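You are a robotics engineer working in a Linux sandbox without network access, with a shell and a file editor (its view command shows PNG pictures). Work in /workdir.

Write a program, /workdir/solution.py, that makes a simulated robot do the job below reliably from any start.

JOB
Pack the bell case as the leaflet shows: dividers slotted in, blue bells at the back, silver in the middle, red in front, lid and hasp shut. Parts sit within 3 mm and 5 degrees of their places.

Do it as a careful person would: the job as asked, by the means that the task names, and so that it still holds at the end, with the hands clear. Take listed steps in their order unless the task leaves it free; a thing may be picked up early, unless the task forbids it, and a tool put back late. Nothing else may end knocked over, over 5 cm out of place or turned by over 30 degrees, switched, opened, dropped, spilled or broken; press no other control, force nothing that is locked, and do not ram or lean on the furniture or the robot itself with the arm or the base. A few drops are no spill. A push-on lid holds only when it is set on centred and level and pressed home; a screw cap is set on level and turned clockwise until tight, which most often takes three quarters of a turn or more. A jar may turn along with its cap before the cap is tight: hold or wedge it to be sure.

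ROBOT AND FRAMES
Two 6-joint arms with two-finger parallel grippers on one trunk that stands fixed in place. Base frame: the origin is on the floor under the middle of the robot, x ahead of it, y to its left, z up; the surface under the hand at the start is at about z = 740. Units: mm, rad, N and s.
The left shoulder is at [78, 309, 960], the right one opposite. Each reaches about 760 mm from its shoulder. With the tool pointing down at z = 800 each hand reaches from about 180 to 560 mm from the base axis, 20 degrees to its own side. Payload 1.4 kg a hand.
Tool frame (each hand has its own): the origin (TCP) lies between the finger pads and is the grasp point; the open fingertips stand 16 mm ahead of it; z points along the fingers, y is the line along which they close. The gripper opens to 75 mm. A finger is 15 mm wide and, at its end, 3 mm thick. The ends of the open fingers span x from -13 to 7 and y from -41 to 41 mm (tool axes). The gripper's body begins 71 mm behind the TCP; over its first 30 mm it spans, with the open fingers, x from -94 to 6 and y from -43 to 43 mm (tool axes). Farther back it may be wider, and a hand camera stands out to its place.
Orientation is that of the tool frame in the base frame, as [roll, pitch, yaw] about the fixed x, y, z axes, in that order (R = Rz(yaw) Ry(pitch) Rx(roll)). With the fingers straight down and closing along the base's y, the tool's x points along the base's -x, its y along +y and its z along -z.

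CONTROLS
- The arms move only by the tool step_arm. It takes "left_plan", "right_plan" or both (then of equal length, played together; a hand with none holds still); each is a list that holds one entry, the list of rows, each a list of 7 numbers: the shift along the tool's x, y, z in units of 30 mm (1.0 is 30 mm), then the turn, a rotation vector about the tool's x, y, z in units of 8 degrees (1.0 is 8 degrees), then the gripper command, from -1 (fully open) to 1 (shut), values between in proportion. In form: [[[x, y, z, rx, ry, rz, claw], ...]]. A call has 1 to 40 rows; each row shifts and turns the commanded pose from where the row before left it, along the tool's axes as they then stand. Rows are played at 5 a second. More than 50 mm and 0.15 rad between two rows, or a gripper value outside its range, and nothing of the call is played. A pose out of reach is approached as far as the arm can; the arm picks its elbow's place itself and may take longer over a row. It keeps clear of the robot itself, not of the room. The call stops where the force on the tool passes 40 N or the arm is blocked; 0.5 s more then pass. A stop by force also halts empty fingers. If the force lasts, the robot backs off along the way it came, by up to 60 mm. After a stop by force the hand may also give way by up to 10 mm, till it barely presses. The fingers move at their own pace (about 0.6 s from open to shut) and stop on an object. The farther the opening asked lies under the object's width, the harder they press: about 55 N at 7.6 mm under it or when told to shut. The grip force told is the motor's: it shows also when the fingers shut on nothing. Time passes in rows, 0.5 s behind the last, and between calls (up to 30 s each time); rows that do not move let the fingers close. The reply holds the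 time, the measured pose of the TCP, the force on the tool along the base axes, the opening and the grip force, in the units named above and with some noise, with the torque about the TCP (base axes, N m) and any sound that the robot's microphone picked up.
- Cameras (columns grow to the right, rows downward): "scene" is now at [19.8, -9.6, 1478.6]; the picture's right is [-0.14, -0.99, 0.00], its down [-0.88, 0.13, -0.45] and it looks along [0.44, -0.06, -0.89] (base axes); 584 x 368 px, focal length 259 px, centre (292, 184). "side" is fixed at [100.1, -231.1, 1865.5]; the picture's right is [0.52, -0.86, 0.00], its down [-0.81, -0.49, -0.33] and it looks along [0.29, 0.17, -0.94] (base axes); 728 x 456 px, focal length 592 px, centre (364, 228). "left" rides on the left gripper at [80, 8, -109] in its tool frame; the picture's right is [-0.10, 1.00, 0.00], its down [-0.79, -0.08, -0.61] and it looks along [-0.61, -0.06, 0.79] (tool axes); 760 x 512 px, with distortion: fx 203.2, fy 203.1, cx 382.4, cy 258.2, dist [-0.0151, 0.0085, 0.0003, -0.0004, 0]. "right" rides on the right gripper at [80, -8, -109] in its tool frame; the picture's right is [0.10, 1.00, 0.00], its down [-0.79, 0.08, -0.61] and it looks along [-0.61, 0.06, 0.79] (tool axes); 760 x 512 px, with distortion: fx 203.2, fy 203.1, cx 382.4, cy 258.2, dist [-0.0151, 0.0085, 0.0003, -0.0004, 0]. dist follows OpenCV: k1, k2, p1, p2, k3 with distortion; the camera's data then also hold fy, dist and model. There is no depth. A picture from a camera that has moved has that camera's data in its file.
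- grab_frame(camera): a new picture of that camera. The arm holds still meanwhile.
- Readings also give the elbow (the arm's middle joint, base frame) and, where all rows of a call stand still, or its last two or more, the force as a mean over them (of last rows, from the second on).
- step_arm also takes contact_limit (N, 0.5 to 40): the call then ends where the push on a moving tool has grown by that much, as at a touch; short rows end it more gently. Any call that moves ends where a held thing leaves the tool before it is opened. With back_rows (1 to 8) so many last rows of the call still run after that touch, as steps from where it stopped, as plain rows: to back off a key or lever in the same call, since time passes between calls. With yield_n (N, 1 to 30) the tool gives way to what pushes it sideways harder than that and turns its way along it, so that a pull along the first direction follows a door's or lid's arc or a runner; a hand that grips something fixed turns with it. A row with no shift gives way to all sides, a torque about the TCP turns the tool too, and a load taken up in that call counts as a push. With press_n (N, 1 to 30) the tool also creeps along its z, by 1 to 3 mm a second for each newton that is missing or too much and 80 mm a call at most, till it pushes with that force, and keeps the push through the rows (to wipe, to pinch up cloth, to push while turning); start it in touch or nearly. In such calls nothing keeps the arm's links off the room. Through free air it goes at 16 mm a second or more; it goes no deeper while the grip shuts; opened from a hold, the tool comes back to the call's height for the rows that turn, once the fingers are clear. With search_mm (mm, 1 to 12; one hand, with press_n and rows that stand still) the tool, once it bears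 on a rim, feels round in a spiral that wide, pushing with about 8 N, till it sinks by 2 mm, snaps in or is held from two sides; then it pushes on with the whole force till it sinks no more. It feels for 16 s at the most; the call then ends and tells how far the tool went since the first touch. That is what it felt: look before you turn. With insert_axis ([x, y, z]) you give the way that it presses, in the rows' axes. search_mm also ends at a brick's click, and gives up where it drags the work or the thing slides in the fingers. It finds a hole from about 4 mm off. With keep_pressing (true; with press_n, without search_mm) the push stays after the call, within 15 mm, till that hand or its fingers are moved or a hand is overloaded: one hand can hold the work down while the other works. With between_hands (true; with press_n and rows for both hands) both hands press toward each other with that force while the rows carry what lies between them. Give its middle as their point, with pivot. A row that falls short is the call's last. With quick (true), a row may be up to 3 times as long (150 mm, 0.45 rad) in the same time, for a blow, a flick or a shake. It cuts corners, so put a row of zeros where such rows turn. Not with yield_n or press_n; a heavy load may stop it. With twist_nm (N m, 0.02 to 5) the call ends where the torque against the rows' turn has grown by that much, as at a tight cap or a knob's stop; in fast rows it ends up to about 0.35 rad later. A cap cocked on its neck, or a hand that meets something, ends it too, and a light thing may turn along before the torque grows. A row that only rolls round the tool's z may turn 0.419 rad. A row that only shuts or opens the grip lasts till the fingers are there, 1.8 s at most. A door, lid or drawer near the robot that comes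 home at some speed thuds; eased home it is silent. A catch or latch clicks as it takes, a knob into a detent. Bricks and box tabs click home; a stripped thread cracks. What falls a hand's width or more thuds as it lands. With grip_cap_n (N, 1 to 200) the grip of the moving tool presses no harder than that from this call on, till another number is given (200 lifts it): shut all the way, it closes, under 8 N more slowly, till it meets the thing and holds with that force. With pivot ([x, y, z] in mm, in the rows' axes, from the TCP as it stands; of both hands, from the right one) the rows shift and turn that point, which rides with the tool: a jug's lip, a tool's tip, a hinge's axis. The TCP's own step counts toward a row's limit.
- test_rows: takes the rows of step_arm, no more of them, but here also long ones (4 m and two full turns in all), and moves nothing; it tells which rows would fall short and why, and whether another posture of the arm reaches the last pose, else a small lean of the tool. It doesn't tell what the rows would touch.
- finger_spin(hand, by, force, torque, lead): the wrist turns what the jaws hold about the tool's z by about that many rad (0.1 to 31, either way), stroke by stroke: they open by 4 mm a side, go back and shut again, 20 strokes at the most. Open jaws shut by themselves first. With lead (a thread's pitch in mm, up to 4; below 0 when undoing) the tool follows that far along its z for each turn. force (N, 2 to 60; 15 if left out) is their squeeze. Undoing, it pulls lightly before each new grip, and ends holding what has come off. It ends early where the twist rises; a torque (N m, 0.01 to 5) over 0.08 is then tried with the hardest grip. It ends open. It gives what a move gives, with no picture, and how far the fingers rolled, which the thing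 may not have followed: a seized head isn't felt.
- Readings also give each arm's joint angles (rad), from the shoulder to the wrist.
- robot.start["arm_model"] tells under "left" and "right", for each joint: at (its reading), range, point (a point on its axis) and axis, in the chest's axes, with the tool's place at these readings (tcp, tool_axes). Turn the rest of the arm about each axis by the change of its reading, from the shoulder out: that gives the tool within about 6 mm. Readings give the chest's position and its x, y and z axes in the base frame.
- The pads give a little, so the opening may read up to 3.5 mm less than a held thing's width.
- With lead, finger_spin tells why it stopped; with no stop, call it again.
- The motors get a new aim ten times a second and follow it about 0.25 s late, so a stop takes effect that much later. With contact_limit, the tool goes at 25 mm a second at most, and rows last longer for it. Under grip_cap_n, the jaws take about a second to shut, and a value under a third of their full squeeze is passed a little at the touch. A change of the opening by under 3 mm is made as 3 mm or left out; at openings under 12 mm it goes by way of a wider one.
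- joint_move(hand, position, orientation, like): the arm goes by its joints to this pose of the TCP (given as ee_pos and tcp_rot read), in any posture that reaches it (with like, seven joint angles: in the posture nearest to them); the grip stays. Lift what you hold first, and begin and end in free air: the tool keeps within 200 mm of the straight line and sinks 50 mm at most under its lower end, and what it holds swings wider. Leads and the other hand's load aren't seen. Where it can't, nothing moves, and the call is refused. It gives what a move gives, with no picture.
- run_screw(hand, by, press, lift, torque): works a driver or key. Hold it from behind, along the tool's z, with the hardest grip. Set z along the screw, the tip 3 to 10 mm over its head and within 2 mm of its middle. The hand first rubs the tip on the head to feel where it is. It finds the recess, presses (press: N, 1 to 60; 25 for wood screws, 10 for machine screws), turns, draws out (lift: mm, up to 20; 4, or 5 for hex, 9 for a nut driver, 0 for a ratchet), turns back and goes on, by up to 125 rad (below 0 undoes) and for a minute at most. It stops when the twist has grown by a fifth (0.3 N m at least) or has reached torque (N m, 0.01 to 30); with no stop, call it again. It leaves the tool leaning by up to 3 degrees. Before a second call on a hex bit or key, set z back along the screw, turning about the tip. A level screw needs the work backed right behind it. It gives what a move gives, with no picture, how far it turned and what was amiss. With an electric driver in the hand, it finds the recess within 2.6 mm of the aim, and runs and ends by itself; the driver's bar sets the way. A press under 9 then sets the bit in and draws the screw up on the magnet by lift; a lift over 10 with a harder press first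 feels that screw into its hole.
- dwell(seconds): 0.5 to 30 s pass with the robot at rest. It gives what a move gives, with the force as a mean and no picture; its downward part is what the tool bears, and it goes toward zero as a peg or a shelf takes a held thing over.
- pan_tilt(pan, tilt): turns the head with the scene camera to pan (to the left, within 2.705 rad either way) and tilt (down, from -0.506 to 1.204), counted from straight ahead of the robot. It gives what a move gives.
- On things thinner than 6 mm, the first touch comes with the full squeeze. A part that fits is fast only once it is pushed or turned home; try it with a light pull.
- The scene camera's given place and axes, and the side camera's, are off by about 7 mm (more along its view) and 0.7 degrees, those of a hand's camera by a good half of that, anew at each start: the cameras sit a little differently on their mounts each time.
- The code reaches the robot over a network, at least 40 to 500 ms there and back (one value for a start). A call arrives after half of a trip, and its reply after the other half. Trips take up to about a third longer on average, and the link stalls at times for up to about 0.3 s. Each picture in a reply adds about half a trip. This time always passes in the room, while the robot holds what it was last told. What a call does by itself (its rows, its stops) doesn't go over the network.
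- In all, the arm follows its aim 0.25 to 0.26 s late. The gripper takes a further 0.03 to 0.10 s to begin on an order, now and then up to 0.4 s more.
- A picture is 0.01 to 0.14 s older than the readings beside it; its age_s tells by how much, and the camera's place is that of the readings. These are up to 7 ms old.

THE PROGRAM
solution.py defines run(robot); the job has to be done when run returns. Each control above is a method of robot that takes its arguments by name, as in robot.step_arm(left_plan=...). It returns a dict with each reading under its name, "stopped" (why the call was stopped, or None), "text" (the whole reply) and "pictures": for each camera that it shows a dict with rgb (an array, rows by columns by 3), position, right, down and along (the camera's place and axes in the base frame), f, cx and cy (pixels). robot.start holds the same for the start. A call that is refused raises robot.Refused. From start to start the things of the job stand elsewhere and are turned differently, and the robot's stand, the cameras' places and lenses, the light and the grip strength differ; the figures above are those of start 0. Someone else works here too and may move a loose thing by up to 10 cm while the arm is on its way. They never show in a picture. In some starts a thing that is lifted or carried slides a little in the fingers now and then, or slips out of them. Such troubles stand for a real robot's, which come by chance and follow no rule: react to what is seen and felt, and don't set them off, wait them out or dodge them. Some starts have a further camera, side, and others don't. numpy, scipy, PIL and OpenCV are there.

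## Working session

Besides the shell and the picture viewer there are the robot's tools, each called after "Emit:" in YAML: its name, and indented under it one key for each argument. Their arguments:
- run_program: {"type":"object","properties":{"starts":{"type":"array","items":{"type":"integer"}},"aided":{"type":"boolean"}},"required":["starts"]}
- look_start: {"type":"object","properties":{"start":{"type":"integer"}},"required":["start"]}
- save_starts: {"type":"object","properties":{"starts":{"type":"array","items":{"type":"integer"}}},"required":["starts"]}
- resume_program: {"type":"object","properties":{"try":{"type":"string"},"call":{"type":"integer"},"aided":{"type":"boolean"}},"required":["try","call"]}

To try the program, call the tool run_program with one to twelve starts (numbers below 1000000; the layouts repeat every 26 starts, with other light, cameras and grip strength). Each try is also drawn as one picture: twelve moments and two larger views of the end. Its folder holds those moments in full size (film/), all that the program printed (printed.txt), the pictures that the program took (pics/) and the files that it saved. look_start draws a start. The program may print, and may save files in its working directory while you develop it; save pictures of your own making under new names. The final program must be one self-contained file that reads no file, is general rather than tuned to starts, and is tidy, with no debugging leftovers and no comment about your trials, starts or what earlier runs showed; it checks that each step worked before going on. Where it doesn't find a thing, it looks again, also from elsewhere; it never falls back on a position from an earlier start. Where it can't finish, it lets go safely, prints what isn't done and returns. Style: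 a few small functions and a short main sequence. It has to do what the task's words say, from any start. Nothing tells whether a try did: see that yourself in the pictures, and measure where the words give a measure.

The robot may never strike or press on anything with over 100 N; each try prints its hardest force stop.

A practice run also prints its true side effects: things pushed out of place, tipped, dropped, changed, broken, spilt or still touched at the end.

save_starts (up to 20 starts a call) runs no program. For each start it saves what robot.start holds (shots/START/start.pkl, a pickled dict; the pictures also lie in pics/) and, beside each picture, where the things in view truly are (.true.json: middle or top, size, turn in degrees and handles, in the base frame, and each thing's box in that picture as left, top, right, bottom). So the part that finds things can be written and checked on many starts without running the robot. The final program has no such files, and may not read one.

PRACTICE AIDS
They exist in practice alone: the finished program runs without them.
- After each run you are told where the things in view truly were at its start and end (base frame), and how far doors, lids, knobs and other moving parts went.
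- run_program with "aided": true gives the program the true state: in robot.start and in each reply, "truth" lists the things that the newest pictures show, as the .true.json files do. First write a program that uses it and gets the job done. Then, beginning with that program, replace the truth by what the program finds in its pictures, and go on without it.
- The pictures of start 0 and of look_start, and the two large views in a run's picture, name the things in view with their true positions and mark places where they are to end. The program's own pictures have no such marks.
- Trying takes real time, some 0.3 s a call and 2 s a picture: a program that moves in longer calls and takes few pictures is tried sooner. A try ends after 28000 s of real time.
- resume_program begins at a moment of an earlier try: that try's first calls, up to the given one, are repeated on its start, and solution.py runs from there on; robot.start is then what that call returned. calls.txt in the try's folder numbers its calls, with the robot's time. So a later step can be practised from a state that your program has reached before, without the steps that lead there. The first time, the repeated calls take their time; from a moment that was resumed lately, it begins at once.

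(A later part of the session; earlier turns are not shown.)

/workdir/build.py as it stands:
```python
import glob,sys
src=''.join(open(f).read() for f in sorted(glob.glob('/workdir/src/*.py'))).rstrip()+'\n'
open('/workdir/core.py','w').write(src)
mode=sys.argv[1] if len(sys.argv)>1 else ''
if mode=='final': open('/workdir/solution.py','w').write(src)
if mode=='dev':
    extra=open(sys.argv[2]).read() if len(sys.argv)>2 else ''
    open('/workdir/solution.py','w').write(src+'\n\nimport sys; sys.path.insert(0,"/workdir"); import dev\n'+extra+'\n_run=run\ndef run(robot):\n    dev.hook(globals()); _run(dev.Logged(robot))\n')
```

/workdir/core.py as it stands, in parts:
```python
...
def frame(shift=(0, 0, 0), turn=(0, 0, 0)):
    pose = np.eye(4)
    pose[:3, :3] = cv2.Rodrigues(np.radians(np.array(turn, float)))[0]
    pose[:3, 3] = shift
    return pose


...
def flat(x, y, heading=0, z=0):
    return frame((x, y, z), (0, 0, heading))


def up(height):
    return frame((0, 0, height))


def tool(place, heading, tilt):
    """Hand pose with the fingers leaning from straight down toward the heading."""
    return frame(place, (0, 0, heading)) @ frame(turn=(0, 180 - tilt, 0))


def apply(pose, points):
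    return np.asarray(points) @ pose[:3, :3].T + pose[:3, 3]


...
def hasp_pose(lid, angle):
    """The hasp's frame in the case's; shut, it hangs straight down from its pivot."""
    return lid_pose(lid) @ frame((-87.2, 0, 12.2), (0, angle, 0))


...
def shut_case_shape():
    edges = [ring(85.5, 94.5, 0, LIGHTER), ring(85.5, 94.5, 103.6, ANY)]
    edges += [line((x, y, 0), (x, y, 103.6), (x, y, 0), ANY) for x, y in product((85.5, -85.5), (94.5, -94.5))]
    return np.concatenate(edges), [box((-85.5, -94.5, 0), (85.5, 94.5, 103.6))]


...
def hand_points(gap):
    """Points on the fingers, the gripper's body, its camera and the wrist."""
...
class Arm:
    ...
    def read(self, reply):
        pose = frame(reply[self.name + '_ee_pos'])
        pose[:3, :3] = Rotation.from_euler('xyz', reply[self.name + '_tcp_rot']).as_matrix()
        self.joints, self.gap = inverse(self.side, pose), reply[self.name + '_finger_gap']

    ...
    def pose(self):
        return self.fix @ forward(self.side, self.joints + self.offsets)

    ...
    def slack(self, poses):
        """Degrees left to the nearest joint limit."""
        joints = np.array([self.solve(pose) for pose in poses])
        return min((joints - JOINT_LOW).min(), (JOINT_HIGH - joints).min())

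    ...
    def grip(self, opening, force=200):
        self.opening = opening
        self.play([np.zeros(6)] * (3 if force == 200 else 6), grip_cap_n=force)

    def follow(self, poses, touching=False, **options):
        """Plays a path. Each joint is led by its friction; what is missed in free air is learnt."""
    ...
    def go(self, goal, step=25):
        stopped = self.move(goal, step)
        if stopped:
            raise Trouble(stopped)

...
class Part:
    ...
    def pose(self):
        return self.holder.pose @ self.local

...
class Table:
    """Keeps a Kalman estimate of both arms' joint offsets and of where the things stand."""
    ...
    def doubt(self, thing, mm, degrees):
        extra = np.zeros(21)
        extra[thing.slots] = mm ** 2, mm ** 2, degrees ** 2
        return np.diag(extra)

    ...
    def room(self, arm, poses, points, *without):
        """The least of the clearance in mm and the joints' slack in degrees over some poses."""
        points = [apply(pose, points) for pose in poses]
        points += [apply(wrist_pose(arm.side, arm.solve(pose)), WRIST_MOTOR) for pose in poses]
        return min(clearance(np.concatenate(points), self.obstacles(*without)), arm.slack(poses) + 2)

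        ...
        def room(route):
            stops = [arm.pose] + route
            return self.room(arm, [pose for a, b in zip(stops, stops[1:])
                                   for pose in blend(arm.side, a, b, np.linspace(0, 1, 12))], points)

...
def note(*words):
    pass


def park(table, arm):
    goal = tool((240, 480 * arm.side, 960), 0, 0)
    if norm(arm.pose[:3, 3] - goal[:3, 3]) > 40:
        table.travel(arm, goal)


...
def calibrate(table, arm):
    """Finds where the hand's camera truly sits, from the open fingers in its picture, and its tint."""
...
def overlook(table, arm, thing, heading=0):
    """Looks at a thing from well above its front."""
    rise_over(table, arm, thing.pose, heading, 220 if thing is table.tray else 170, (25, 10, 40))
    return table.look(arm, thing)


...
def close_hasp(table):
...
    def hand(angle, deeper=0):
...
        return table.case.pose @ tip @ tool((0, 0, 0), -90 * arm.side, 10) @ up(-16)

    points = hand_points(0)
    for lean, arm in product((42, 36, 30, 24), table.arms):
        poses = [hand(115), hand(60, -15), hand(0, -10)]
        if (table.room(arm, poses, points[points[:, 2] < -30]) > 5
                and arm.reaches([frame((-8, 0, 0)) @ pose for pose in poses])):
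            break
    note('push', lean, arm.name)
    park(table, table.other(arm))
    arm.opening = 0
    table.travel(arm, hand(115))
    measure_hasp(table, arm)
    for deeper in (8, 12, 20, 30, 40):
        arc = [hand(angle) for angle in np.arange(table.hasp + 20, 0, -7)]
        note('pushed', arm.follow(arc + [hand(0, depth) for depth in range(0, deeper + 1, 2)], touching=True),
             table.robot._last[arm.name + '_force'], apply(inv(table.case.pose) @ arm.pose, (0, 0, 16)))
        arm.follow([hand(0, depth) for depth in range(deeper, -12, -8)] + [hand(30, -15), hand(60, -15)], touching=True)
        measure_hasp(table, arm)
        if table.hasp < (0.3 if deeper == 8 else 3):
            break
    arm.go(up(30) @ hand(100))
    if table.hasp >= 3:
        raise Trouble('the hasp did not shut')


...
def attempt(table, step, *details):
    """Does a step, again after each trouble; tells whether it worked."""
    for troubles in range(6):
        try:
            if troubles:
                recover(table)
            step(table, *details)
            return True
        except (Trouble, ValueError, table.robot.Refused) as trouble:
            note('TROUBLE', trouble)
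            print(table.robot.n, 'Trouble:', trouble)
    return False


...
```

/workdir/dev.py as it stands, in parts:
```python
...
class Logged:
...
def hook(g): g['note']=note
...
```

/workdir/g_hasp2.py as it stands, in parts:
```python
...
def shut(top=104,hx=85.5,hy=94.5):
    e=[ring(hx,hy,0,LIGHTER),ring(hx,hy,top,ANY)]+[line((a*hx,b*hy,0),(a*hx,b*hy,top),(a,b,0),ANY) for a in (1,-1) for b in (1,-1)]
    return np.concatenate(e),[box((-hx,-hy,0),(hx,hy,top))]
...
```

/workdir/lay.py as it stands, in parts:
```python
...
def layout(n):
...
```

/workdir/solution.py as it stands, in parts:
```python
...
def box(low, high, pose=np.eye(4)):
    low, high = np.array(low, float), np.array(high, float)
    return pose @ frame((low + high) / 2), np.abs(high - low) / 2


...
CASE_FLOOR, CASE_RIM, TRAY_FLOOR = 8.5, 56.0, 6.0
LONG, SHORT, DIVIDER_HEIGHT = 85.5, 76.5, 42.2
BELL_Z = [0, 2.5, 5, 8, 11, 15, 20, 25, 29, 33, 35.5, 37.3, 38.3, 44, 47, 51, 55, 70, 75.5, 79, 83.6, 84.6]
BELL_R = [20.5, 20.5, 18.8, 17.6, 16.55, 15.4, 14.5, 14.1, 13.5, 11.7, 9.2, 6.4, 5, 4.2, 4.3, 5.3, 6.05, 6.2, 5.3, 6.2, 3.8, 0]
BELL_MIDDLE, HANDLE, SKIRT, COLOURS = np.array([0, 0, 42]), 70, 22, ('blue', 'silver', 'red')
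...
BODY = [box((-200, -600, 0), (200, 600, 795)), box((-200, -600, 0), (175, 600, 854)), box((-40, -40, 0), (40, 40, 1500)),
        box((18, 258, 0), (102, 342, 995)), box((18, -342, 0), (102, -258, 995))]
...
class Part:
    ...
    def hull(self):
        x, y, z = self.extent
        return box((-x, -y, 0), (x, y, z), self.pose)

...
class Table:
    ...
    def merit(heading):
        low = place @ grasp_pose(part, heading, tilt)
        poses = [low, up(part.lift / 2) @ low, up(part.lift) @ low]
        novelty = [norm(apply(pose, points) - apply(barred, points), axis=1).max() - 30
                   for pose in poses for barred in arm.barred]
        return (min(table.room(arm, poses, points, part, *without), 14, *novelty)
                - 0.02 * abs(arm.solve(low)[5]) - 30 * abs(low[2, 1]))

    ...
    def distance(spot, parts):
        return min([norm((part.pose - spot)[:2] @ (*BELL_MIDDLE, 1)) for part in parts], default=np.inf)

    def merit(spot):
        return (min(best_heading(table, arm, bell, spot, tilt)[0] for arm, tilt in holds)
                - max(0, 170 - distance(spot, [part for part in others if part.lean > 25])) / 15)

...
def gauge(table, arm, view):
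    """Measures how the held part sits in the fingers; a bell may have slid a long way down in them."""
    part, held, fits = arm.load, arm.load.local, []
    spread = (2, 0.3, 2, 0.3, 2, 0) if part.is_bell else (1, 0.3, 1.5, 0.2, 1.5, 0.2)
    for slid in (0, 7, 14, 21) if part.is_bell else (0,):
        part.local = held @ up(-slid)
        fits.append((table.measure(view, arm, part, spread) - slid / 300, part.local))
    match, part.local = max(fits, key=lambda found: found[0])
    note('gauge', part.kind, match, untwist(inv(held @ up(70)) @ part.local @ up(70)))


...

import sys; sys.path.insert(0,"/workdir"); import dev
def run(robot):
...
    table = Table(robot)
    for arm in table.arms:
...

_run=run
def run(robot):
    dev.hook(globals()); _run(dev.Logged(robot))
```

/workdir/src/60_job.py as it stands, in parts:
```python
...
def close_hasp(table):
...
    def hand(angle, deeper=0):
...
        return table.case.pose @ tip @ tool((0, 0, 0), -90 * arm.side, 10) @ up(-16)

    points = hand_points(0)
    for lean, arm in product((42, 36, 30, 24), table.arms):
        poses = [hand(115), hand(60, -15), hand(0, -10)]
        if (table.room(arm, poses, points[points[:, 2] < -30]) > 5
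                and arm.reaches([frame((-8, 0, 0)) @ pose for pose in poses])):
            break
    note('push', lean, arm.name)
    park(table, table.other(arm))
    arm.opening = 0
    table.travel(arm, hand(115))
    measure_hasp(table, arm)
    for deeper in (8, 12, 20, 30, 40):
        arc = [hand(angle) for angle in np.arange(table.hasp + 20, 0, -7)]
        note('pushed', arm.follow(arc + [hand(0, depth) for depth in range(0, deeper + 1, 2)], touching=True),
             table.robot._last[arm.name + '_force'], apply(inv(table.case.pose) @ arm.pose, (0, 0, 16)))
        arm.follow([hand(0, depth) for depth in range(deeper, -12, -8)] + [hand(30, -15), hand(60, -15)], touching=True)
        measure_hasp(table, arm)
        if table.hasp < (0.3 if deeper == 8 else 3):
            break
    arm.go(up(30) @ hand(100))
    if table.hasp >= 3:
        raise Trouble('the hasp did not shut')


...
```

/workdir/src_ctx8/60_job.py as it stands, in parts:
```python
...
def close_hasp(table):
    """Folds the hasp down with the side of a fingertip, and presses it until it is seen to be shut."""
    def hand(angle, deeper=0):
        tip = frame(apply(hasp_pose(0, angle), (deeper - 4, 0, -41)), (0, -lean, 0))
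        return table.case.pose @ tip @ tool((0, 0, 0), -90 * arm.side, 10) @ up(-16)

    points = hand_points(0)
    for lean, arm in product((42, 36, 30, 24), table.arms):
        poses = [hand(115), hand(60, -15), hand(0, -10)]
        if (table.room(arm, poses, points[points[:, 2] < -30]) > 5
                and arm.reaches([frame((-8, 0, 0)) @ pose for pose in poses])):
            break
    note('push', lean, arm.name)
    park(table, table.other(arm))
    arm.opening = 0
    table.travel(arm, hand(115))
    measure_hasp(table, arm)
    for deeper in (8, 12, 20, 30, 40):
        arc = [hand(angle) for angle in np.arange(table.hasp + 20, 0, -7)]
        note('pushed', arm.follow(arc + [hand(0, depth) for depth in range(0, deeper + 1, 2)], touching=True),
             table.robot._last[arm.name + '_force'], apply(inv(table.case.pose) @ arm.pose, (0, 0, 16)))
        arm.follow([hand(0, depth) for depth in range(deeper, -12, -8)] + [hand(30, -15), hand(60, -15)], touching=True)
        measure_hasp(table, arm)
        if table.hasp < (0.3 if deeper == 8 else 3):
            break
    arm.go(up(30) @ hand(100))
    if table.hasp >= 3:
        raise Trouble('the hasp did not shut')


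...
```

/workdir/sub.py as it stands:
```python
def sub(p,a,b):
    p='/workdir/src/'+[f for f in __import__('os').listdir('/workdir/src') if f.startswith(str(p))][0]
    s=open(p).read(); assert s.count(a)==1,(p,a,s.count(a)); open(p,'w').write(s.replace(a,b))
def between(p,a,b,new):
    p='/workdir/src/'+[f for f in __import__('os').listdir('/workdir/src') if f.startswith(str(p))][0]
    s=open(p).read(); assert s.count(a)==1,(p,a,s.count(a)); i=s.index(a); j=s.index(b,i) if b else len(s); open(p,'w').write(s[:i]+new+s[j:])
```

View /workdir/v/a.png

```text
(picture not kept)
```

```bash
cd /workdir && cat > e2.py <<'E'
from sub import *
sub(60,'''"""Folds the hasp down with the side of a fingertip, and presses it until it is seen to be shut."""''','''"""Folds the hasp down with a fingertip, which passes beside its stud, until it is seen to be shut."""''')
sub(60,"(deeper - 4, 0, -41)","(deeper - 4, -9 * arm.side, -41)")
E
python3 e2.py && cat > x_hasp.py <<'E'
def run(robot):
    """goes on from a resumed moment with the lid shut"""
    table = Table(robot)
    for arm in table.arms:
        arm.grip(50); arm.go(arm.pose@up(-50)); arm.go(up(max(20,940-arm.pose[2,3]))@arm.pose); arm.go(tool((240, 480 * arm.side, 960), 0, 0)); arm.grip(75)
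    r=robot.grab_frame(camera='scene')['truth']; t=next(t for t in r if t['name']=='bell case')
    C=flat(*t['centre'][:2],t['yaw']+90,740)@frame((3.7,0,0))
    table.lid, table.case.bare = 0.0, shut_case_shape()
    table.state[table.case.slots]=*C[:2,3],t['yaw']+90; table.cov+=table.doubt(table.case,2,0.5)
    for th in (table.rack,table.tray): table.state[th.slots]=2000,0,0
    for arm in table.arms:
        calibrate(table,arm); overlook(table,arm,table.case); overlook(table,arm,table.case,-40*arm.side); park(table,arm)
    print(attempt(table,close_hasp), table.hasp)
    for arm in table.arms: park(table,arm)
    robot.grab_frame(camera='scene')
E
python3 build.py dev x_hasp.py
```

```text
(no output)
```

Emit:
resume_program:
  try: "040_start53"
  call: 427
  aided: true

```text
start 53: the program crashed; ended at 728 s after 11 calls; force stops 0; side effects: none; picture: runs/041_start53/film.png
truly, at the start (base frame, mm): bell case middle [383.0, 168.0, 768.0], turned -89.0 degrees; long divider middle [413.0, 438.0, 767.0], turned -86.0 degrees; short divider middle [333.0, 433.0, 767.0], turned -86.0 degrees; long divider middle [373.0, 436.0, 767.0], turned -86.0 degrees; short divider middle [293.0, 430.0, 767.0], turned -86.0 degrees; blue souvenir bell middle [408.0, -142.0, 788.0], turned 85.0 degrees; blue souvenir bell middle [252.0, -204.0, 788.0], turned 85.0 degrees; blue souvenir bell middle [340.0, -61.0, 788.0], turned 85.0 degrees; silver souvenir bell middle [265.0, -54.0, 788.0], turned 85.0 degrees; silver souvenir bell middle [417.0, -234.0, 788.0], turned -96.0 degrees; silver souvenir bell middle [333.0, -135.0, 788.0], turned 85.0 degrees; red souvenir bell middle [327.0, -210.0, 788.0], turned 85.0 degrees; red souvenir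 bell middle [415.0, -67.0, 788.0], turned 85.0 degrees; red souvenir bell middle [259.0, -129.0, 788.0], turned 85.0 degrees; brass hasp middle [517.0, 170.0, 991.0], turned to 80.0 degrees (shut 0.0, open 100.0); bell case lid middle [521.0, 170.0, 877.0], turned to 100.0 degrees (shut 0.0, open 100.0)
truly, at the end (base frame, mm): bell case middle [383.0, 167.0, 768.0], turned -89.0 degrees; long divider middle [413.0, 168.0, 769.0], turned 91.0 degrees; short divider middle [388.0, 138.0, 769.0], turned -179.0 degrees; long divider middle [361.0, 167.0, 769.0], turned 91.0 degrees; short divider middle [386.0, 197.0, 769.0], turned -179.0 degrees; blue souvenir bell middle [439.0, 169.0, 790.0], turned 133.0 degrees; blue souvenir bell middle [441.0, 111.0, 790.0], turned 13.0 degrees; blue souvenir bell middle [439.0, 228.0, 790.0], turned 121.0 degrees; silver souvenir bell middle [387.0, 168.0, 790.0], turned 86.0 degrees; silver souvenir bell middle [388.0, 110.0, 790.0], turned -27.0 degrees; silver souvenir bell middle [386.0, 226.0, 790.0], turned 108.0 degrees; red souvenir bell middle [336.0, 167.0, 790.0], turned 87.0 degrees; red souvenir bell middle [334.0, 225.0, 790.0], turned 169.0 degrees; red souvenir bell middle [336.0, 109.0, 790.0], turned 47.0 degrees; divider tray middle [352.0, 434.0, 753.0], turned -86.0 degrees; brass hasp middle [275.0, 166.0, 804.0], turned to 78.4 degrees (shut 0.0, open 100.0)
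truly, parts that move: brass hasp turns from 0 (shut) to 100 (open) degrees: 80 at the start, 78.4 to 80 on the way, 78.4 at the end; bell case lid turns from 0 (shut) to 100 (open) degrees: 100 at the start, -0 to 100 on the way, -0 at the end
Traceback (most recent call last):
  File "solution.py", line 1420, in run
    dev.hook(globals()); _run(dev.Logged(robot))
                         ~~~~^^^^^^^^^^^^^^^^^^^
  File "solution.py", line 1406, in run
    arm.grip(50); arm.go(arm.pose@up(-50)); arm.go(up(max(20,940-arm.pose[2,3]))@arm.pose); arm.go(tool((240, 480 * arm.side, 960), 0, 0)); arm.grip(75)
                                            ~~~~~~^^^^^^^^^^^^^^^^^^^^^^^^^^^^^^^^^^^^^^^^
  File "solution.py", line 572, in go
    raise Trouble(stopped)
<run_path>.Trouble: the right arm fell short
```

```bash
cd /workdir && python3 - <<'E'
s=open('x_hasp.py').read()
s=s.replace("    for arm in table.arms:\n        arm.grip(50);","    table.right.grip(75)\n    for arm in [table.left]:\n        arm.grip(50);")
open('x_hasp.py','w').write(s)
E
python3 build.py dev x_hasp.py
```

```text
(no output)
```

Emit:
resume_program:
  try: "040_start53"
  call: 427
  aided: true

```text
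start 53: the program ran to its end; ended at 800 s after 44 calls; force stops 0; side effects: none; picture: runs/042_start53/film.png
truly, at the start (base frame, mm): bell case middle [383.0, 168.0, 768.0], turned -89.0 degrees; long divider middle [413.0, 438.0, 767.0], turned -86.0 degrees; short divider middle [333.0, 433.0, 767.0], turned -86.0 degrees; long divider middle [373.0, 436.0, 767.0], turned -86.0 degrees; short divider middle [293.0, 430.0, 767.0], turned -86.0 degrees; blue souvenir bell middle [408.0, -142.0, 788.0], turned 85.0 degrees; blue souvenir bell middle [252.0, -204.0, 788.0], turned 85.0 degrees; blue souvenir bell middle [340.0, -61.0, 788.0], turned 85.0 degrees; silver souvenir bell middle [265.0, -54.0, 788.0], turned 85.0 degrees; silver souvenir bell middle [417.0, -234.0, 788.0], turned -96.0 degrees; silver souvenir bell middle [333.0, -135.0, 788.0], turned 85.0 degrees; red souvenir bell middle [327.0, -210.0, 788.0], turned 85.0 degrees; red souvenir bell middle [415.0, -67.0, 788.0], turned 85.0 degrees; red souvenir bell middle [259.0, -129.0, 788.0], turned 85.0 degrees; brass hasp middle [517.0, 170.0, 991.0], turned to 80.0 degrees (shut 0.0, open 100.0); bell case lid middle [521.0, 170.0, 877.0], turned to 100.0 degrees (shut 0.0, open 100.0)
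truly, at the end (base frame, mm): bell case middle [383.0, 168.0, 768.0], turned -89.0 degrees; divider tray middle [352.0, 434.0, 753.0], turned -86.0 degrees; brass hasp middle [297.0, 166.0, 783.0], turned to 4.0 degrees (shut 0.0, open 100.0); bell case lid middle [387.0, 168.0, 828.0], turned to -0.0 degrees (shut 0.0, open 100.0); souvenir bell tray middle [333.0, -135.0, 747.0], turned -95.0 degrees
truly, parts that move: brass hasp turns from 0 (shut) to 100 (open) degrees: 80 at the start, 4 to 80 on the way, 4 at the end; bell case lid turns from 0 (shut) to 100 (open) degrees: 100 at the start, -0 to 100 on the way, -0 at the end
True 2.204995555503803
```

```bash
cd /workdir && grep " hasp \| push\| pushed \| look " runs/042_start53/notes.txt | cut -c1-200; python3 - <<'E'
import dev,numpy as np
from core import *
np.set_printoptions(precision=1,suppress=True,linewidth=200)
L=dev.read('runs/042_start53')
for i,(n,k,r) in enumerate(L):
    if i>30:
        if n=='step_arm': print(i,len(k.get('left_plan',[[]])[0]),r['left_ee_pos'],r['left_force'],r['left_wrist_torque'],np.degrees(r['left_joint angles']),r['stopped'])
        elif n=='grab_frame': print(i,[(t['name'],{a:b for a,b in t.items() if a not in('name','box')}) for t in r['truth'] if 'hasp' in t['name']])
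E
```

```text
 11 look left case 0.71 [-2.4 -2.5 -0.3  1.6  0.6  0.0] 2.04
 13 look left case 0.65 [-0.6 -0.3 -0.4 -0.1  0.3 -0.1] 1.10
 22 look right case 0.73 [-6.9 -7.5  1.9  0.6  2.5  1.9] 6.13
 24 look right case 0.69 [ 1.4 -0.3  1.9 -0.0  1.3  1.1] 18.39
 27 push 24 right
 29 look right case 0.73 [-0.7  3.7 -3.6  0.1 -0.1 -0.5] 30.18
 29 hasp 76.96 0.75 [ 3.2 -0.1  0.6] [12.4 12.0  9.2 21.8 75.0 74.1 73.6 64.2]
 30 pushed None [-3.9 -3.3  2.7] [-100.2   11.0   29.5]
 32 look right case 0.74 [-0.3 -0.7 -1.7  0.3  0.0  0.2] 4.89
 32 hasp 15.18 0.74 [1.1 0.8 1.6] [72.1 72.9 73.7 73.6  7.2  8.0  8.4 13.2]
 33 pushed None [-5.6 -3.2  2.4] [-97.8  10.6  27.7]
 35 look right case 0.75 [-0.3 -0.3 -1.5  0.2 -0.1  0.1] 3.52
 35 hasp 12.59 0.73 [0.8 0.8 1.5] [72.9 73.0 73.5 73.0  8.9  5.3  8.5 14.7]
 36 pushed None [-4.6 -2.8  1.4] [-91.2   9.9  25.8]
 38 look right case 0.73 [-0.1 -0.7 -0.6  0.1  0.0  0.1] 1.48
 38 hasp 2.20 0.63 [0.1 0.6 0.8] [62.4 62.8 38.1  8.2  5.9  6.6  6.6 13.1]
31 0 [244.1, 479.6, 962.0] [-0.9, -1.0, -1.3] [0.03, -0.05, 0.04] [-39.    4.1   0.  104.3  71.6  88.7 -38.9] None
32 [('brass hasp', {'centre': [291.0, 166.0, 785.0], 'moves': 'turns', 'axis': [-0.02, 1.0, 0.0], 'pivot': [299.0, 166.0, 808.0], 'now': 17.2, 'shut_open': [0.0, 100.0]})]
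33 0 [244.2, 479.6, 962.1] [-0.4, -1.3, -0.2] [0.01, -0.01, 0.04] [-39.    4.1   0.  104.3  71.6  88.7 -38.9] None
34 0 [244.2, 479.6, 962.1] [-0.9, -1.7, 0.5] [0.01, -0.04, 0.0] [-39.    4.1   0.  104.3  71.6  88.7 -38.9] None
35 [('brass hasp', {'centre': [293.0, 166.0, 784.0], 'moves': 'turns', 'axis': [-0.02, 1.0, 0.0], 'pivot': [299.0, 166.0, 808.0], 'now': 14.5, 'shut_open': [0.0, 100.0]})]
36 0 [244.2, 479.7, 962.1] [-1.2, -1.3, -1.0] [0.02, -0.03, 0.02] [-39.    4.1   0.  104.3  71.6  88.7 -38.9] None
37 0 [244.2, 479.7, 962.1] [-0.1, -0.9, -0.2] [0.0, -0.02, 0.04] [-39.    4.1   0.  104.2  71.6  88.7 -38.9] None
38 [('brass hasp', {'centre': [297.0, 166.0, 783.0], 'moves': 'turns', 'axis': [-0.02, 1.0, 0.0], 'pivot': [300.0, 166.0, 808.0], 'now': 4.0, 'shut_open': [0.0, 100.0]})]
39 0 [244.2, 479.7, 962.1] [-0.1, -0.4, -0.4] [-0.03, -0.01, 0.02] [-39.    4.1   0.  104.2  71.6  88.7 -38.9] None
40 0 [244.1, 480.0, 962.1] [-0.6, -1.1, -0.7] [0.03, -0.05, 0.01] [-39.    4.2   0.  104.2  71.6  88.7 -38.9] None
41 [('brass hasp', {'centre': [297.0, 166.0, 783.0], 'moves': 'turns', 'axis': [-0.02, 1.0, 0.0], 'pivot': [300.0, 166.0, 808.0], 'now': 4.0, 'shut_open': [0.0, 100.0]})]
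```

```bash
cd /workdir && cat lay.py | head -40; cat > h2.py <<'E'
from lay import *
import numpy as np
for n in range(26):
    table=layout(n) if 'layout' in dir() else None
E
for d in runs/0{29,31,37,40}_*; do echo $d $(grep " push " $d/notes.txt | cut -c5-) $(grep " hasp " $d/notes.txt | awk '{printf "%s ", $3}'); done
```

```text
import json,pickle,numpy as np,core
from core import *
class Fake:
    def __init__(s,n): s.start=pickle.load(open(f'/workdir/shots/{n}/start.pkl','rb'))
def truth(n):
    import glob
    out={}
    for f in sorted(glob.glob(f'/workdir/shots/{n}/pics/*.true.json')):
        for t in json.load(open(f))['things']: out[(t['name'],tuple(t['centre']))]=t
    return list(out.values())
def layout(n):
    T=truth(n); tb=Table(Fake(n))
    def g(name): return next(t for t in T if t['name']==name)
    c=g('bell case'); h=(c['yaw']+90+180)%360-180; tb.state[tb.case.slots]=[*apply(flat(*c['centre'][:2],h),(4,0,0))[:2],h]
    D=[t for t in T if t['name'].endswith(' divider')]; tb.state[tb.rack.slots]=[*np.mean([t['centre'] for t in D],0)[:2],(D[0]['yaw']+180)%180-90]
    B=[t for t in T if t['name'].endswith('souvenir bell')]; tb.state[tb.tray.slots]=[*np.mean([t['centre'] for t in B],0)[:2],(np.median([(t['yaw']+45)%90 for t in B])-45)]
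    for t in T:
        if t['name'].endswith('souvenir bell'):
            q=apply(inv(tb.tray.pose),t['centre']); tb.parts.append(Part(t['name'].split()[0],tb.tray,flat(q[0],q[1],0,6)))
    return tb
runs/029_start0 push 42 left 78.23 0.37
runs/029_start10
runs/029_start13 push 42 left 78.16 0.50
runs/029_start17
runs/029_start19
runs/029_start9
runs/031_start10 push 42 left 78.90 -1.88
runs/031_start11 push 42 left 80.20 -1.81
runs/031_start14 push 42 left 81.27 -2.27
runs/031_start17 push 42 left 80.41 0.43
runs/031_start19 push 42 left 79.71 0.01
runs/031_start9 push 42 left 77.20 -2.00
runs/037_start15 push 42 left 78.50 0.48
runs/037_start18 push 42 left 78.99 -1.57
runs/037_start22 push 42 left 78.57 2.00
runs/037_start23 push 36 left 78.59 0.84
runs/037_start25 push 42 left 80.28 -1.58
runs/037_start28
runs/037_start29
runs/037_start42 push 42 left 79.97 -1.55
runs/037_start46 push 30 left 78.40 0.24
runs/037_start47 push 24 right 75.87 65.23 3.70 2.03
runs/040_start28 push 42 left 81.19 -1.51
runs/040_start29 push 36 left 74.76 0.75 0.50
runs/040_start30 push 42 left 78.79 -1.76
runs/040_start31 push 42 left 77.72 -1.42
runs/040_start32 push 42 left 82.51 0.60 0.40
runs/040_start33 push 30 left 74.56 -1.36
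runs/040_start34 push 42 left 74.54 -1.40
runs/040_start38 push 42 left 78.77 -1.37
runs/040_start50 push 24 left 74.77 0.21
runs/040_start53 push 24 left 78.77 0.62 2.41
```

```bash
cd /workdir && python3 build.py && cat > h2.py <<'E'
from lay import *
for n in range(26):
    table=layout(n); table.parts=[]; table.lid=0
    if table.case.pose[0,3]>425: continue
    print(n,table.state[table.case.slots].round())
    for off in (0,9):
      out=[]
      for lean,arm in product((42,36,30,24),table.arms):
        def hand(angle, deeper=0):
            tip = frame(apply(hasp_pose(0, angle), (deeper - 4, -off*arm.side, -41)), (0, -lean, 0))
            return table.case.pose @ tip @ tool((0, 0, 0), -90 * arm.side, 10) @ up(-16)
        points=hand_points(0); poses = [hand(115), hand(60, -15), hand(0, -10)]
        out.append('%d%s:%.0f/%.0f'%(lean,arm.name[0],table.room(arm, poses, points[points[:, 2] < -30]),arm.slack(poses)))
      print('   ',off,' '.join(out))
E
python3 h2.py; python3 - <<'E'
import dev
for run,a,b in (('042_start53',22,29),('040_start53',427,432)):
  L=dev.read('/workdir/runs/'+run)
  for i in range(a,b):
    n,k,r=L[i]
    if n=='test_rows': print(run,i,list(k),r['text'][:400])
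E
```

```text
1 [387. 168.   1.]
    0 42l:-9/7 42r:-10/38 36l:-5/10 36r:-4/35 30l:2/14 30r:2/32 24l:10/18 24r:10/27
    9 42l:-9/9 42r:-11/34 36l:-5/12 36r:-5/31 30l:2/16 30r:2/27 24l:10/20 24r:10/23
7 [404. 127.  -4.]
    0 42l:-3/11 42r:3/44 36l:6/15 36r:8/41 30l:11/19 30r:15/38 24l:13/24 24r:13/35
    9 42l:-3/13 42r:3/40 36l:5/17 36r:9/38 30l:11/21 30r:15/35 24l:13/25 24r:13/31
20 [412. -10. -20.]
    0 42l:-3/25 42r:-4/46 36l:7/30 36r:7/52 30l:17/35 30r:15/52 24l:13/40 24r:13/51
    9 42l:-3/27 42r:-2/46 36l:7/32 36r:7/52 30l:17/36 30r:15/51 24l:13/42 24r:13/49
21 [352. 119.   1.]
    0 42l:-31/16 42r:-31/48 36l:-20/18 36r:-20/55 30l:-11/20 30r:-14/53 24l:-4/23 24r:-6/50
    9 42l:-31/18 42r:-31/48 36l:-20/20 36r:-20/52 30l:-11/22 30r:-14/49 24l:-3/25 24r:-6/47
22 [416. -24.  -3.]
    0 42l:5/49 42r:6/44 36l:10/52 36r:17/47 30l:17/55 30r:19/49 24l:13/58 24r:13/52
    9 42l:4/51 42r:6/47 36l:10/54 36r:17/49 30l:17/57 30r:19/52 24l:13/61 24r:13/55
23 [407.  74.  11.]
    0 42l:-3/41 42r:-3/51 36l:7/43 36r:7/54 30l:15/45 30r:14/58 24l:13/48 24r:13/62
    9 42l:-2/44 42r:-3/53 36l:7/45 36r:7/56 30l:15/47 30r:13/60 24l:13/50 24r:13/64
24 [400. 191. -24.]
    0 42l:-7/-7 42r:-22/-24 36l:0/-1 36r:-22/-24 30l:7/5 30r:-22/-24 24l:13/11 24r:-22/-24
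    9 42l:-10/-8 42r:-22/-24 36l:-3/-2 36r:-22/-24 30l:6/4 30r:-22/-24 24l:12/10 24r:-22/-24
042_start53 26 ['left_plan'] left hand would fall short: row 2 (row 2: the arm would meet the robot's body; short by 9.0 mm and 0.0 rad; another posture of the arm reaches the last pose)
042_start53 27 ['right_plan'] every row is in reach
040_start53 430 ['left_plan'] every row is in reach
```

```bash
cd /workdir && cat > e3.py <<'E'
from sub import *
sub(60,'''        arc = [hand(angle) for angle in np.arange(table.hasp + 20, 0, -7)]
''','''        before, arc = table.hasp, [hand(angle) for angle in np.arange(table.hasp + 20, 0, -7)]
''')
sub(60,"if table.hasp < (0.3 if deeper == 8 else 3):","if table.hasp < -0.5 or before - 1 < table.hasp < 3:")
E
python3 e3.py; python3 build.py dev x_hasp.py; grep -n "def close_hasp" -A30 src/60_job.py
```

```text
479:def close_hasp(table):
480-    """Folds the hasp down with a fingertip, which passes beside its stud, until it is seen to be shut."""
481-    def hand(angle, deeper=0):
482-        tip = frame(apply(hasp_pose(0, angle), (deeper - 4, -9 * arm.side, -41)), (0, -lean, 0))
483-        return table.case.pose @ tip @ tool((0, 0, 0), -90 * arm.side, 10) @ up(-16)
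484-
485-    points = hand_points(0)
486-    for lean, arm in product((42, 36, 30, 24), table.arms):
487-        poses = [hand(115), hand(60, -15), hand(0, -10)]
488-        if (table.room(arm, poses, points[points[:, 2] < -30]) > 5
489-                and arm.reaches([frame((-8, 0, 0)) @ pose for pose in poses])):
490-            break
491-    note('push', lean, arm.name)
492-    park(table, table.other(arm))
493-    arm.opening = 0
494-    table.travel(arm, hand(115))
495-    measure_hasp(table, arm)
496-    for deeper in (8, 12, 20, 30, 40):
497-        before, arc = table.hasp, [hand(angle) for angle in np.arange(table.hasp + 20, 0, -7)]
498-        note('pushed', arm.follow(arc + [hand(0, depth) for depth in range(0, deeper + 1, 2)], touching=True),
499-             table.robot._last[arm.name + '_force'], apply(inv(table.case.pose) @ arm.pose, (0, 0, 16)))
500-        arm.follow([hand(0, depth) for depth in range(deeper, -12, -8)] + [hand(30, -15), hand(60, -15)], touching=True)
501-        measure_hasp(table, arm)
502-        if table.hasp < -0.5 or before - 1 < table.hasp < 3:
503-            break
504-    arm.go(up(30) @ hand(100))
505-    if table.hasp >= 3:
506-        raise Trouble('the hasp did not shut')
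507-
508-
509-# ---------------------------------------------------------------- the job
```

Emit:
resume_program:
  try: "040_start53"
  call: 427
  aided: true

```text
start 53: the program ran to its end; ended at 808 s after 47 calls; force stops 0; side effects: none; picture: runs/043_start53/film.png
truly, at the start (base frame, mm): bell case middle [383.0, 168.0, 768.0], turned -89.0 degrees; long divider middle [413.0, 438.0, 767.0], turned -86.0 degrees; short divider middle [333.0, 433.0, 767.0], turned -86.0 degrees; long divider middle [373.0, 436.0, 767.0], turned -86.0 degrees; short divider middle [293.0, 430.0, 767.0], turned -86.0 degrees; blue souvenir bell middle [408.0, -142.0, 788.0], turned 85.0 degrees; blue souvenir bell middle [252.0, -204.0, 788.0], turned 85.0 degrees; blue souvenir bell middle [340.0, -61.0, 788.0], turned 85.0 degrees; silver souvenir bell middle [265.0, -54.0, 788.0], turned 85.0 degrees; silver souvenir bell middle [417.0, -234.0, 788.0], turned -96.0 degrees; silver souvenir bell middle [333.0, -135.0, 788.0], turned 85.0 degrees; red souvenir bell middle [327.0, -210.0, 788.0], turned 85.0 degrees; red souvenir bell middle [415.0, -67.0, 788.0], turned 85.0 degrees; red souvenir bell middle [259.0, -129.0, 788.0], turned 85.0 degrees; brass hasp middle [517.0, 170.0, 991.0], turned to 80.0 degrees (shut 0.0, open 100.0); bell case lid middle [521.0, 170.0, 877.0], turned to 100.0 degrees (shut 0.0, open 100.0)
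truly, at the end (base frame, mm): bell case middle [383.0, 168.0, 768.0], turned -89.0 degrees; divider tray middle [352.0, 434.0, 753.0], turned -86.0 degrees; brass hasp middle [299.0, 166.0, 783.0], turned to 0.5 degrees (shut 0.0, open 100.0); bell case lid middle [387.0, 168.0, 828.0], turned to -0.0 degrees (shut 0.0, open 100.0); souvenir bell tray middle [333.0, -135.0, 747.0], turned -95.0 degrees
truly, parts that move: brass hasp turns from 0 (shut) to 100 (open) degrees: 80 at the start, 0.5 to 80 on the way, 0.5 at the end; bell case lid turns from 0 (shut) to 100 (open) degrees: 100 at the start, -0 to 100 on the way, -0 at the end
True -0.7773306562321558
```

```bash
cd /workdir && cat > e4.py <<'E'
from sub import *
sub(60,'''        note('pushed', arm.follow(arc + [hand(0, depth) for depth in range(0, deeper + 1, 2)], touching=True),
             table.robot._last[arm.name + '_force'], apply(inv(table.case.pose) @ arm.pose, (0, 0, 16)))
        arm.follow([hand(0, depth) for depth in range(deeper, -12, -8)] + [hand(30, -15), hand(60, -15)], touching=True)
''','''        arm.follow(arc + [hand(0, depth) for depth in range(0, deeper + 1, 2)], touching=True)
        note('pushed', table.robot._last[arm.name + '_force'], apply(inv(table.case.pose) @ arm.pose, (0, 0, 16)))
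        back = [hand(0, depth) for depth in range(deeper, -12, -8)]
        arm.follow(back + [hand(30, -15), hand(60, -15)], touching=True)
''')
sub(60,"print(table.robot.n, 'Trouble:', trouble)","print('Trouble:', trouble)")
E
python3 e4.py
cat > build.py <<'E'
import glob,sys,ast,re
src=''.join(open(f).read() for f in sorted(glob.glob('/workdir/src/*.py'))).rstrip()+'\n'
open('/workdir/core.py','w').write(src)
def clean(src):
    drop=set()
    for node in ast.walk(ast.parse(src)):
        if (isinstance(node,ast.Expr) and isinstance(node.value,ast.Call) and getattr(node.value.func,'id','')=='note'
                or isinstance(node,ast.FunctionDef) and node.name=='note'):
            drop|=set(range(node.lineno,node.end_lineno+1))
    out=''.join(l for i,l in enumerate(src.splitlines(True),1) if i not in drop)
    return re.sub(r'\n{4,}','\n\n\n',out)
mode=sys.argv[1] if len(sys.argv)>1 else ''
if mode=='final': open('/workdir/solution.py','w').write(clean(src))
if mode=='dev':
    extra=open(sys.argv[2]).read() if len(sys.argv)>2 else ''
    open('/workdir/solution.py','w').write(src+'\n\nimport sys; sys.path.insert(0,"/workdir"); import dev\n'+extra+'\n_run=run\ndef run(robot):\n    dev.hook(globals()); _run(dev.Logged(robot))\n')
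E
python3 build.py final; wc -l solution.py; grep -n "note\|_last\|robot\.n\b\|open(" solution.py; awk 'length>120{print FILENAME":"FNR": "length": "$0}' solution.py; python3 -m pyflakes solution.py 2>&1 | head; python3 -m pycodestyle --max-line-length=120 solution.py 2>&1 | head -5
```

```text
1372 solution.py
solution.py:95: 127: BELL_R = [20.5, 20.5, 18.8, 17.6, 16.55, 15.4, 14.5, 14.1, 13.5, 11.7, 9.2, 6.4, 5, 4.2, 4.3, 5.3, 6.05, 6.2, 5.3, 6.2, 3.8, 0]
solution.py:422: 121: BODY = [box((-200, -600, 0), (200, 600, 795)), box((-200, -600, 0), (175, 600, 854)), box((-40, -40, 0), (40, 40, 1500)),
solution.py:788: 122:         return boxes + BODY + [part.hull() for part in self.parts if part not in without and part.holder not in self.arms]
solution.py:954: 124:           + [(colour, flat(x, y, 0, CASE_FLOOR)) for colour, x in zip(COLOURS, (52.5, 0, -52.5)) for y in (58.5, 0, -58.5)])
solution.py:1021: 121:     return max(((merit(spot), spot) for spot in spots if distance(spot, others) > radius + 27), key=lambda pair: pair[0])
solution.py:1238: 125:         return table.case.pose @ tool(apply(hasp_pose(angle, 80), (0, 0, -36)), 0, tilt + (60 - tilt) * angle / 100) @ up(-4)
python3.13: No module named pyflakes
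python3.13: No module named pycodestyle
```

```bash
cd /workdir && cat > e5.py <<'E'
from sub import *
sub(20,"BELL_R = [20.5, 20.5, 18.8, 17.6, 16.55, 15.4, 14.5, 14.1, 13.5, 11.7, 9.2, 6.4, 5, 4.2, 4.3, 5.3, 6.05, 6.2, 5.3, 6.2, 3.8, 0]",
"BELL_R = [20.5, 20.5, 18.8, 17.6, 16.55, 15.4, 14.5, 14.1, 13.5, 11.7, 9.2, 6.4, 5,\n          4.2, 4.3, 5.3, 6.05, 6.2, 5.3, 6.2, 3.8, 0]")
sub(20,"BELL_Z = [0, 2.5, 5, 8, 11, 15, 20, 25, 29, 33, 35.5, 37.3, 38.3, 44, 47, 51, 55, 70, 75.5, 79, 83.6, 84.6]",
"BELL_Z = [0, 2.5, 5, 8, 11, 15, 20, 25, 29, 33, 35.5, 37.3, 38.3,\n          44, 47, 51, 55, 70, 75.5, 79, 83.6, 84.6]")
sub(40,"""BODY = [box((-200, -600, 0), (200, 600, 795)), box((-200, -600, 0), (175, 600, 854)), box((-40, -40, 0), (40, 40, 1500)),
        box((18, 258, 0), (102, 342, 995)), box((18, -342, 0), (102, -258, 995))]""",
"""BODY = [box((-200, -600, 0), (200, 600, 795)), box((-200, -600, 0), (175, 600, 854)),
        box((-40, -40, 0), (40, 40, 1500)), box((18, 258, 0), (102, 342, 995)), box((18, -342, 0), (102, -258, 995))]""")
sub(50,"""        return boxes + BODY + [part.hull() for part in self.parts if part not in without and part.holder not in self.arms]""",
"""        standing = [part for part in self.parts if part not in without and part.holder not in self.arms]
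        return boxes + BODY + [part.hull() for part in standing]""")
sub(60,"""          + [(colour, flat(x, y, 0, CASE_FLOOR)) for colour, x in zip(COLOURS, (52.5, 0, -52.5)) for y in (58.5, 0, -58.5)])""",
"""          + [(colour, flat(x, y, 0, CASE_FLOOR))
             for colour, x in zip(COLOURS, (52.5, 0, -52.5)) for y in (58.5, 0, -58.5)])""")
sub(60,"""    return max(((merit(spot), spot) for spot in spots if distance(spot, others) > radius + 27), key=lambda pair: pair[0])""",
"""    free = [(merit(spot), spot) for spot in spots if distance(spot, others) > radius + 27]
    return max(free, key=lambda pair: pair[0])""")
sub(60,"""        return table.case.pose @ tool(apply(hasp_pose(angle, 80), (0, 0, -36)), 0, tilt + (60 - tilt) * angle / 100) @ up(-4)""",
"""        pinch = apply(hasp_pose(angle, 80), (0, 0, -36))
        return table.case.pose @ tool(pinch, 0, tilt + (60 - tilt) * angle / 100) @ up(-4)""")
E
python3 e5.py && python3 build.py final && awk 'length>120{print FNR": "length": "$0}' solution.py; python3 - <<'E'
import ast,re
src=open('/workdir/solution.py').read(); T=ast.parse(src)
for f in ast.walk(T):
    if isinstance(f,ast.FunctionDef):
        st={n.id for n in ast.walk(f) if isinstance(n,ast.Name) and isinstance(n.ctx,ast.Store)}|{a.arg for a in f.args.args}
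        ld={n.id for n in ast.walk(f) if isinstance(n,ast.Name) and isinstance(n.ctx,ast.Load)}
        u=st-ld-{'_','self'}
        if u: print(f.name,u)
names=[n.name for n in ast.walk(T) if isinstance(n,(ast.FunctionDef,ast.ClassDef))]+re.findall(r'\b[A-Z_]{3,}\b',src)+re.findall(r'self\.(\w+)',src)
print({n for n in names if len(re.findall(r'\b'+n+r'\b',src))<2})
print(sorted(((f.end_lineno-f.lineno+1,f.name) for f in ast.walk(T) if isinstance(f,ast.FunctionDef)),reverse=True)[:12])
E
grep -n "def hover" -B3 -A14 solution.py; grep -n "^FAINT" -B3 -A6 solution.py
```

```text
gauge {'match'}
{'MORPH_TOPHAT', 'ZYX', 'BORDER_REPLICATE', 'YXZ', 'run', 'MORPH_CLOSE', 'INTER_LINEAR'}
[(36, 'put'), (30, 'look'), (30, 'fit'), (29, 'pick'), (27, 'close_hasp'), (26, 'close_lid'), (25, 'bell_outline'), (24, 'slot_in'), (21, 'stand_up'), (20, 'set_aside'), (20, 'choose'), (18, 'travel')]
1125-    raise Trouble('a bell does not stand up')
1126-
1127-
1128:def hover(table, arm, goal):
1129-    """Takes the hand to the goal, and corrects it until the picture has the held part where it should be."""
1130-    part = arm.load
1131-    for _ in range(5):
1132-        arm.settle(goal(), part.local[:3, 3], 0.6)
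1133-        table.look(arm, part.bound[0])
1134-        error = (goal() @ part.local - part.pose)[:3, 3]
1135-        if norm(error[:2]) < 0.75:
1136-            return
1137-
1138-
1139-def slot_in(table, arm, hand):
1140-    """Lowers a divider between its ribs, anew if it meets their tops, and presses it home."""
1141-    def press(stages, enough):
1142-        for height, sway in stages:
819-# ---------------------------------------------------------------- looking
820-
821-ANY_POSE = np.array([4, 4, 4, 7, 7, 0])
822:FAINT = 0.17  # a part that matches less is not there
823-
824-
825-def park(table, arm):
826-    goal = tool((240, 480 * arm.side, 960), 0, 0)
827-    if norm(arm.pose[:3, 3] - goal[:3, 3]) > 40:
828-        table.travel(arm, goal)
```

```bash
cd /workdir && cat > e6.py <<'E'
from sub import *
sub(60,'''    match, part.local = max(fits, key=lambda found: found[0])
    note('gauge', part.kind, match, untwist''','''    part.local = max(fits, key=lambda found: found[0])[1]
    note('gauge', part.kind, max(found[0] for found in fits), untwist''')
E
python3 e6.py && python3 build.py final && python3 -c "import ast;ast.parse(open('solution.py').read())" && md5sum solution.py && cp solution.py final_A.py
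```

```text
70523c77af325e7b0d46896f8b567c88  solution.py
```

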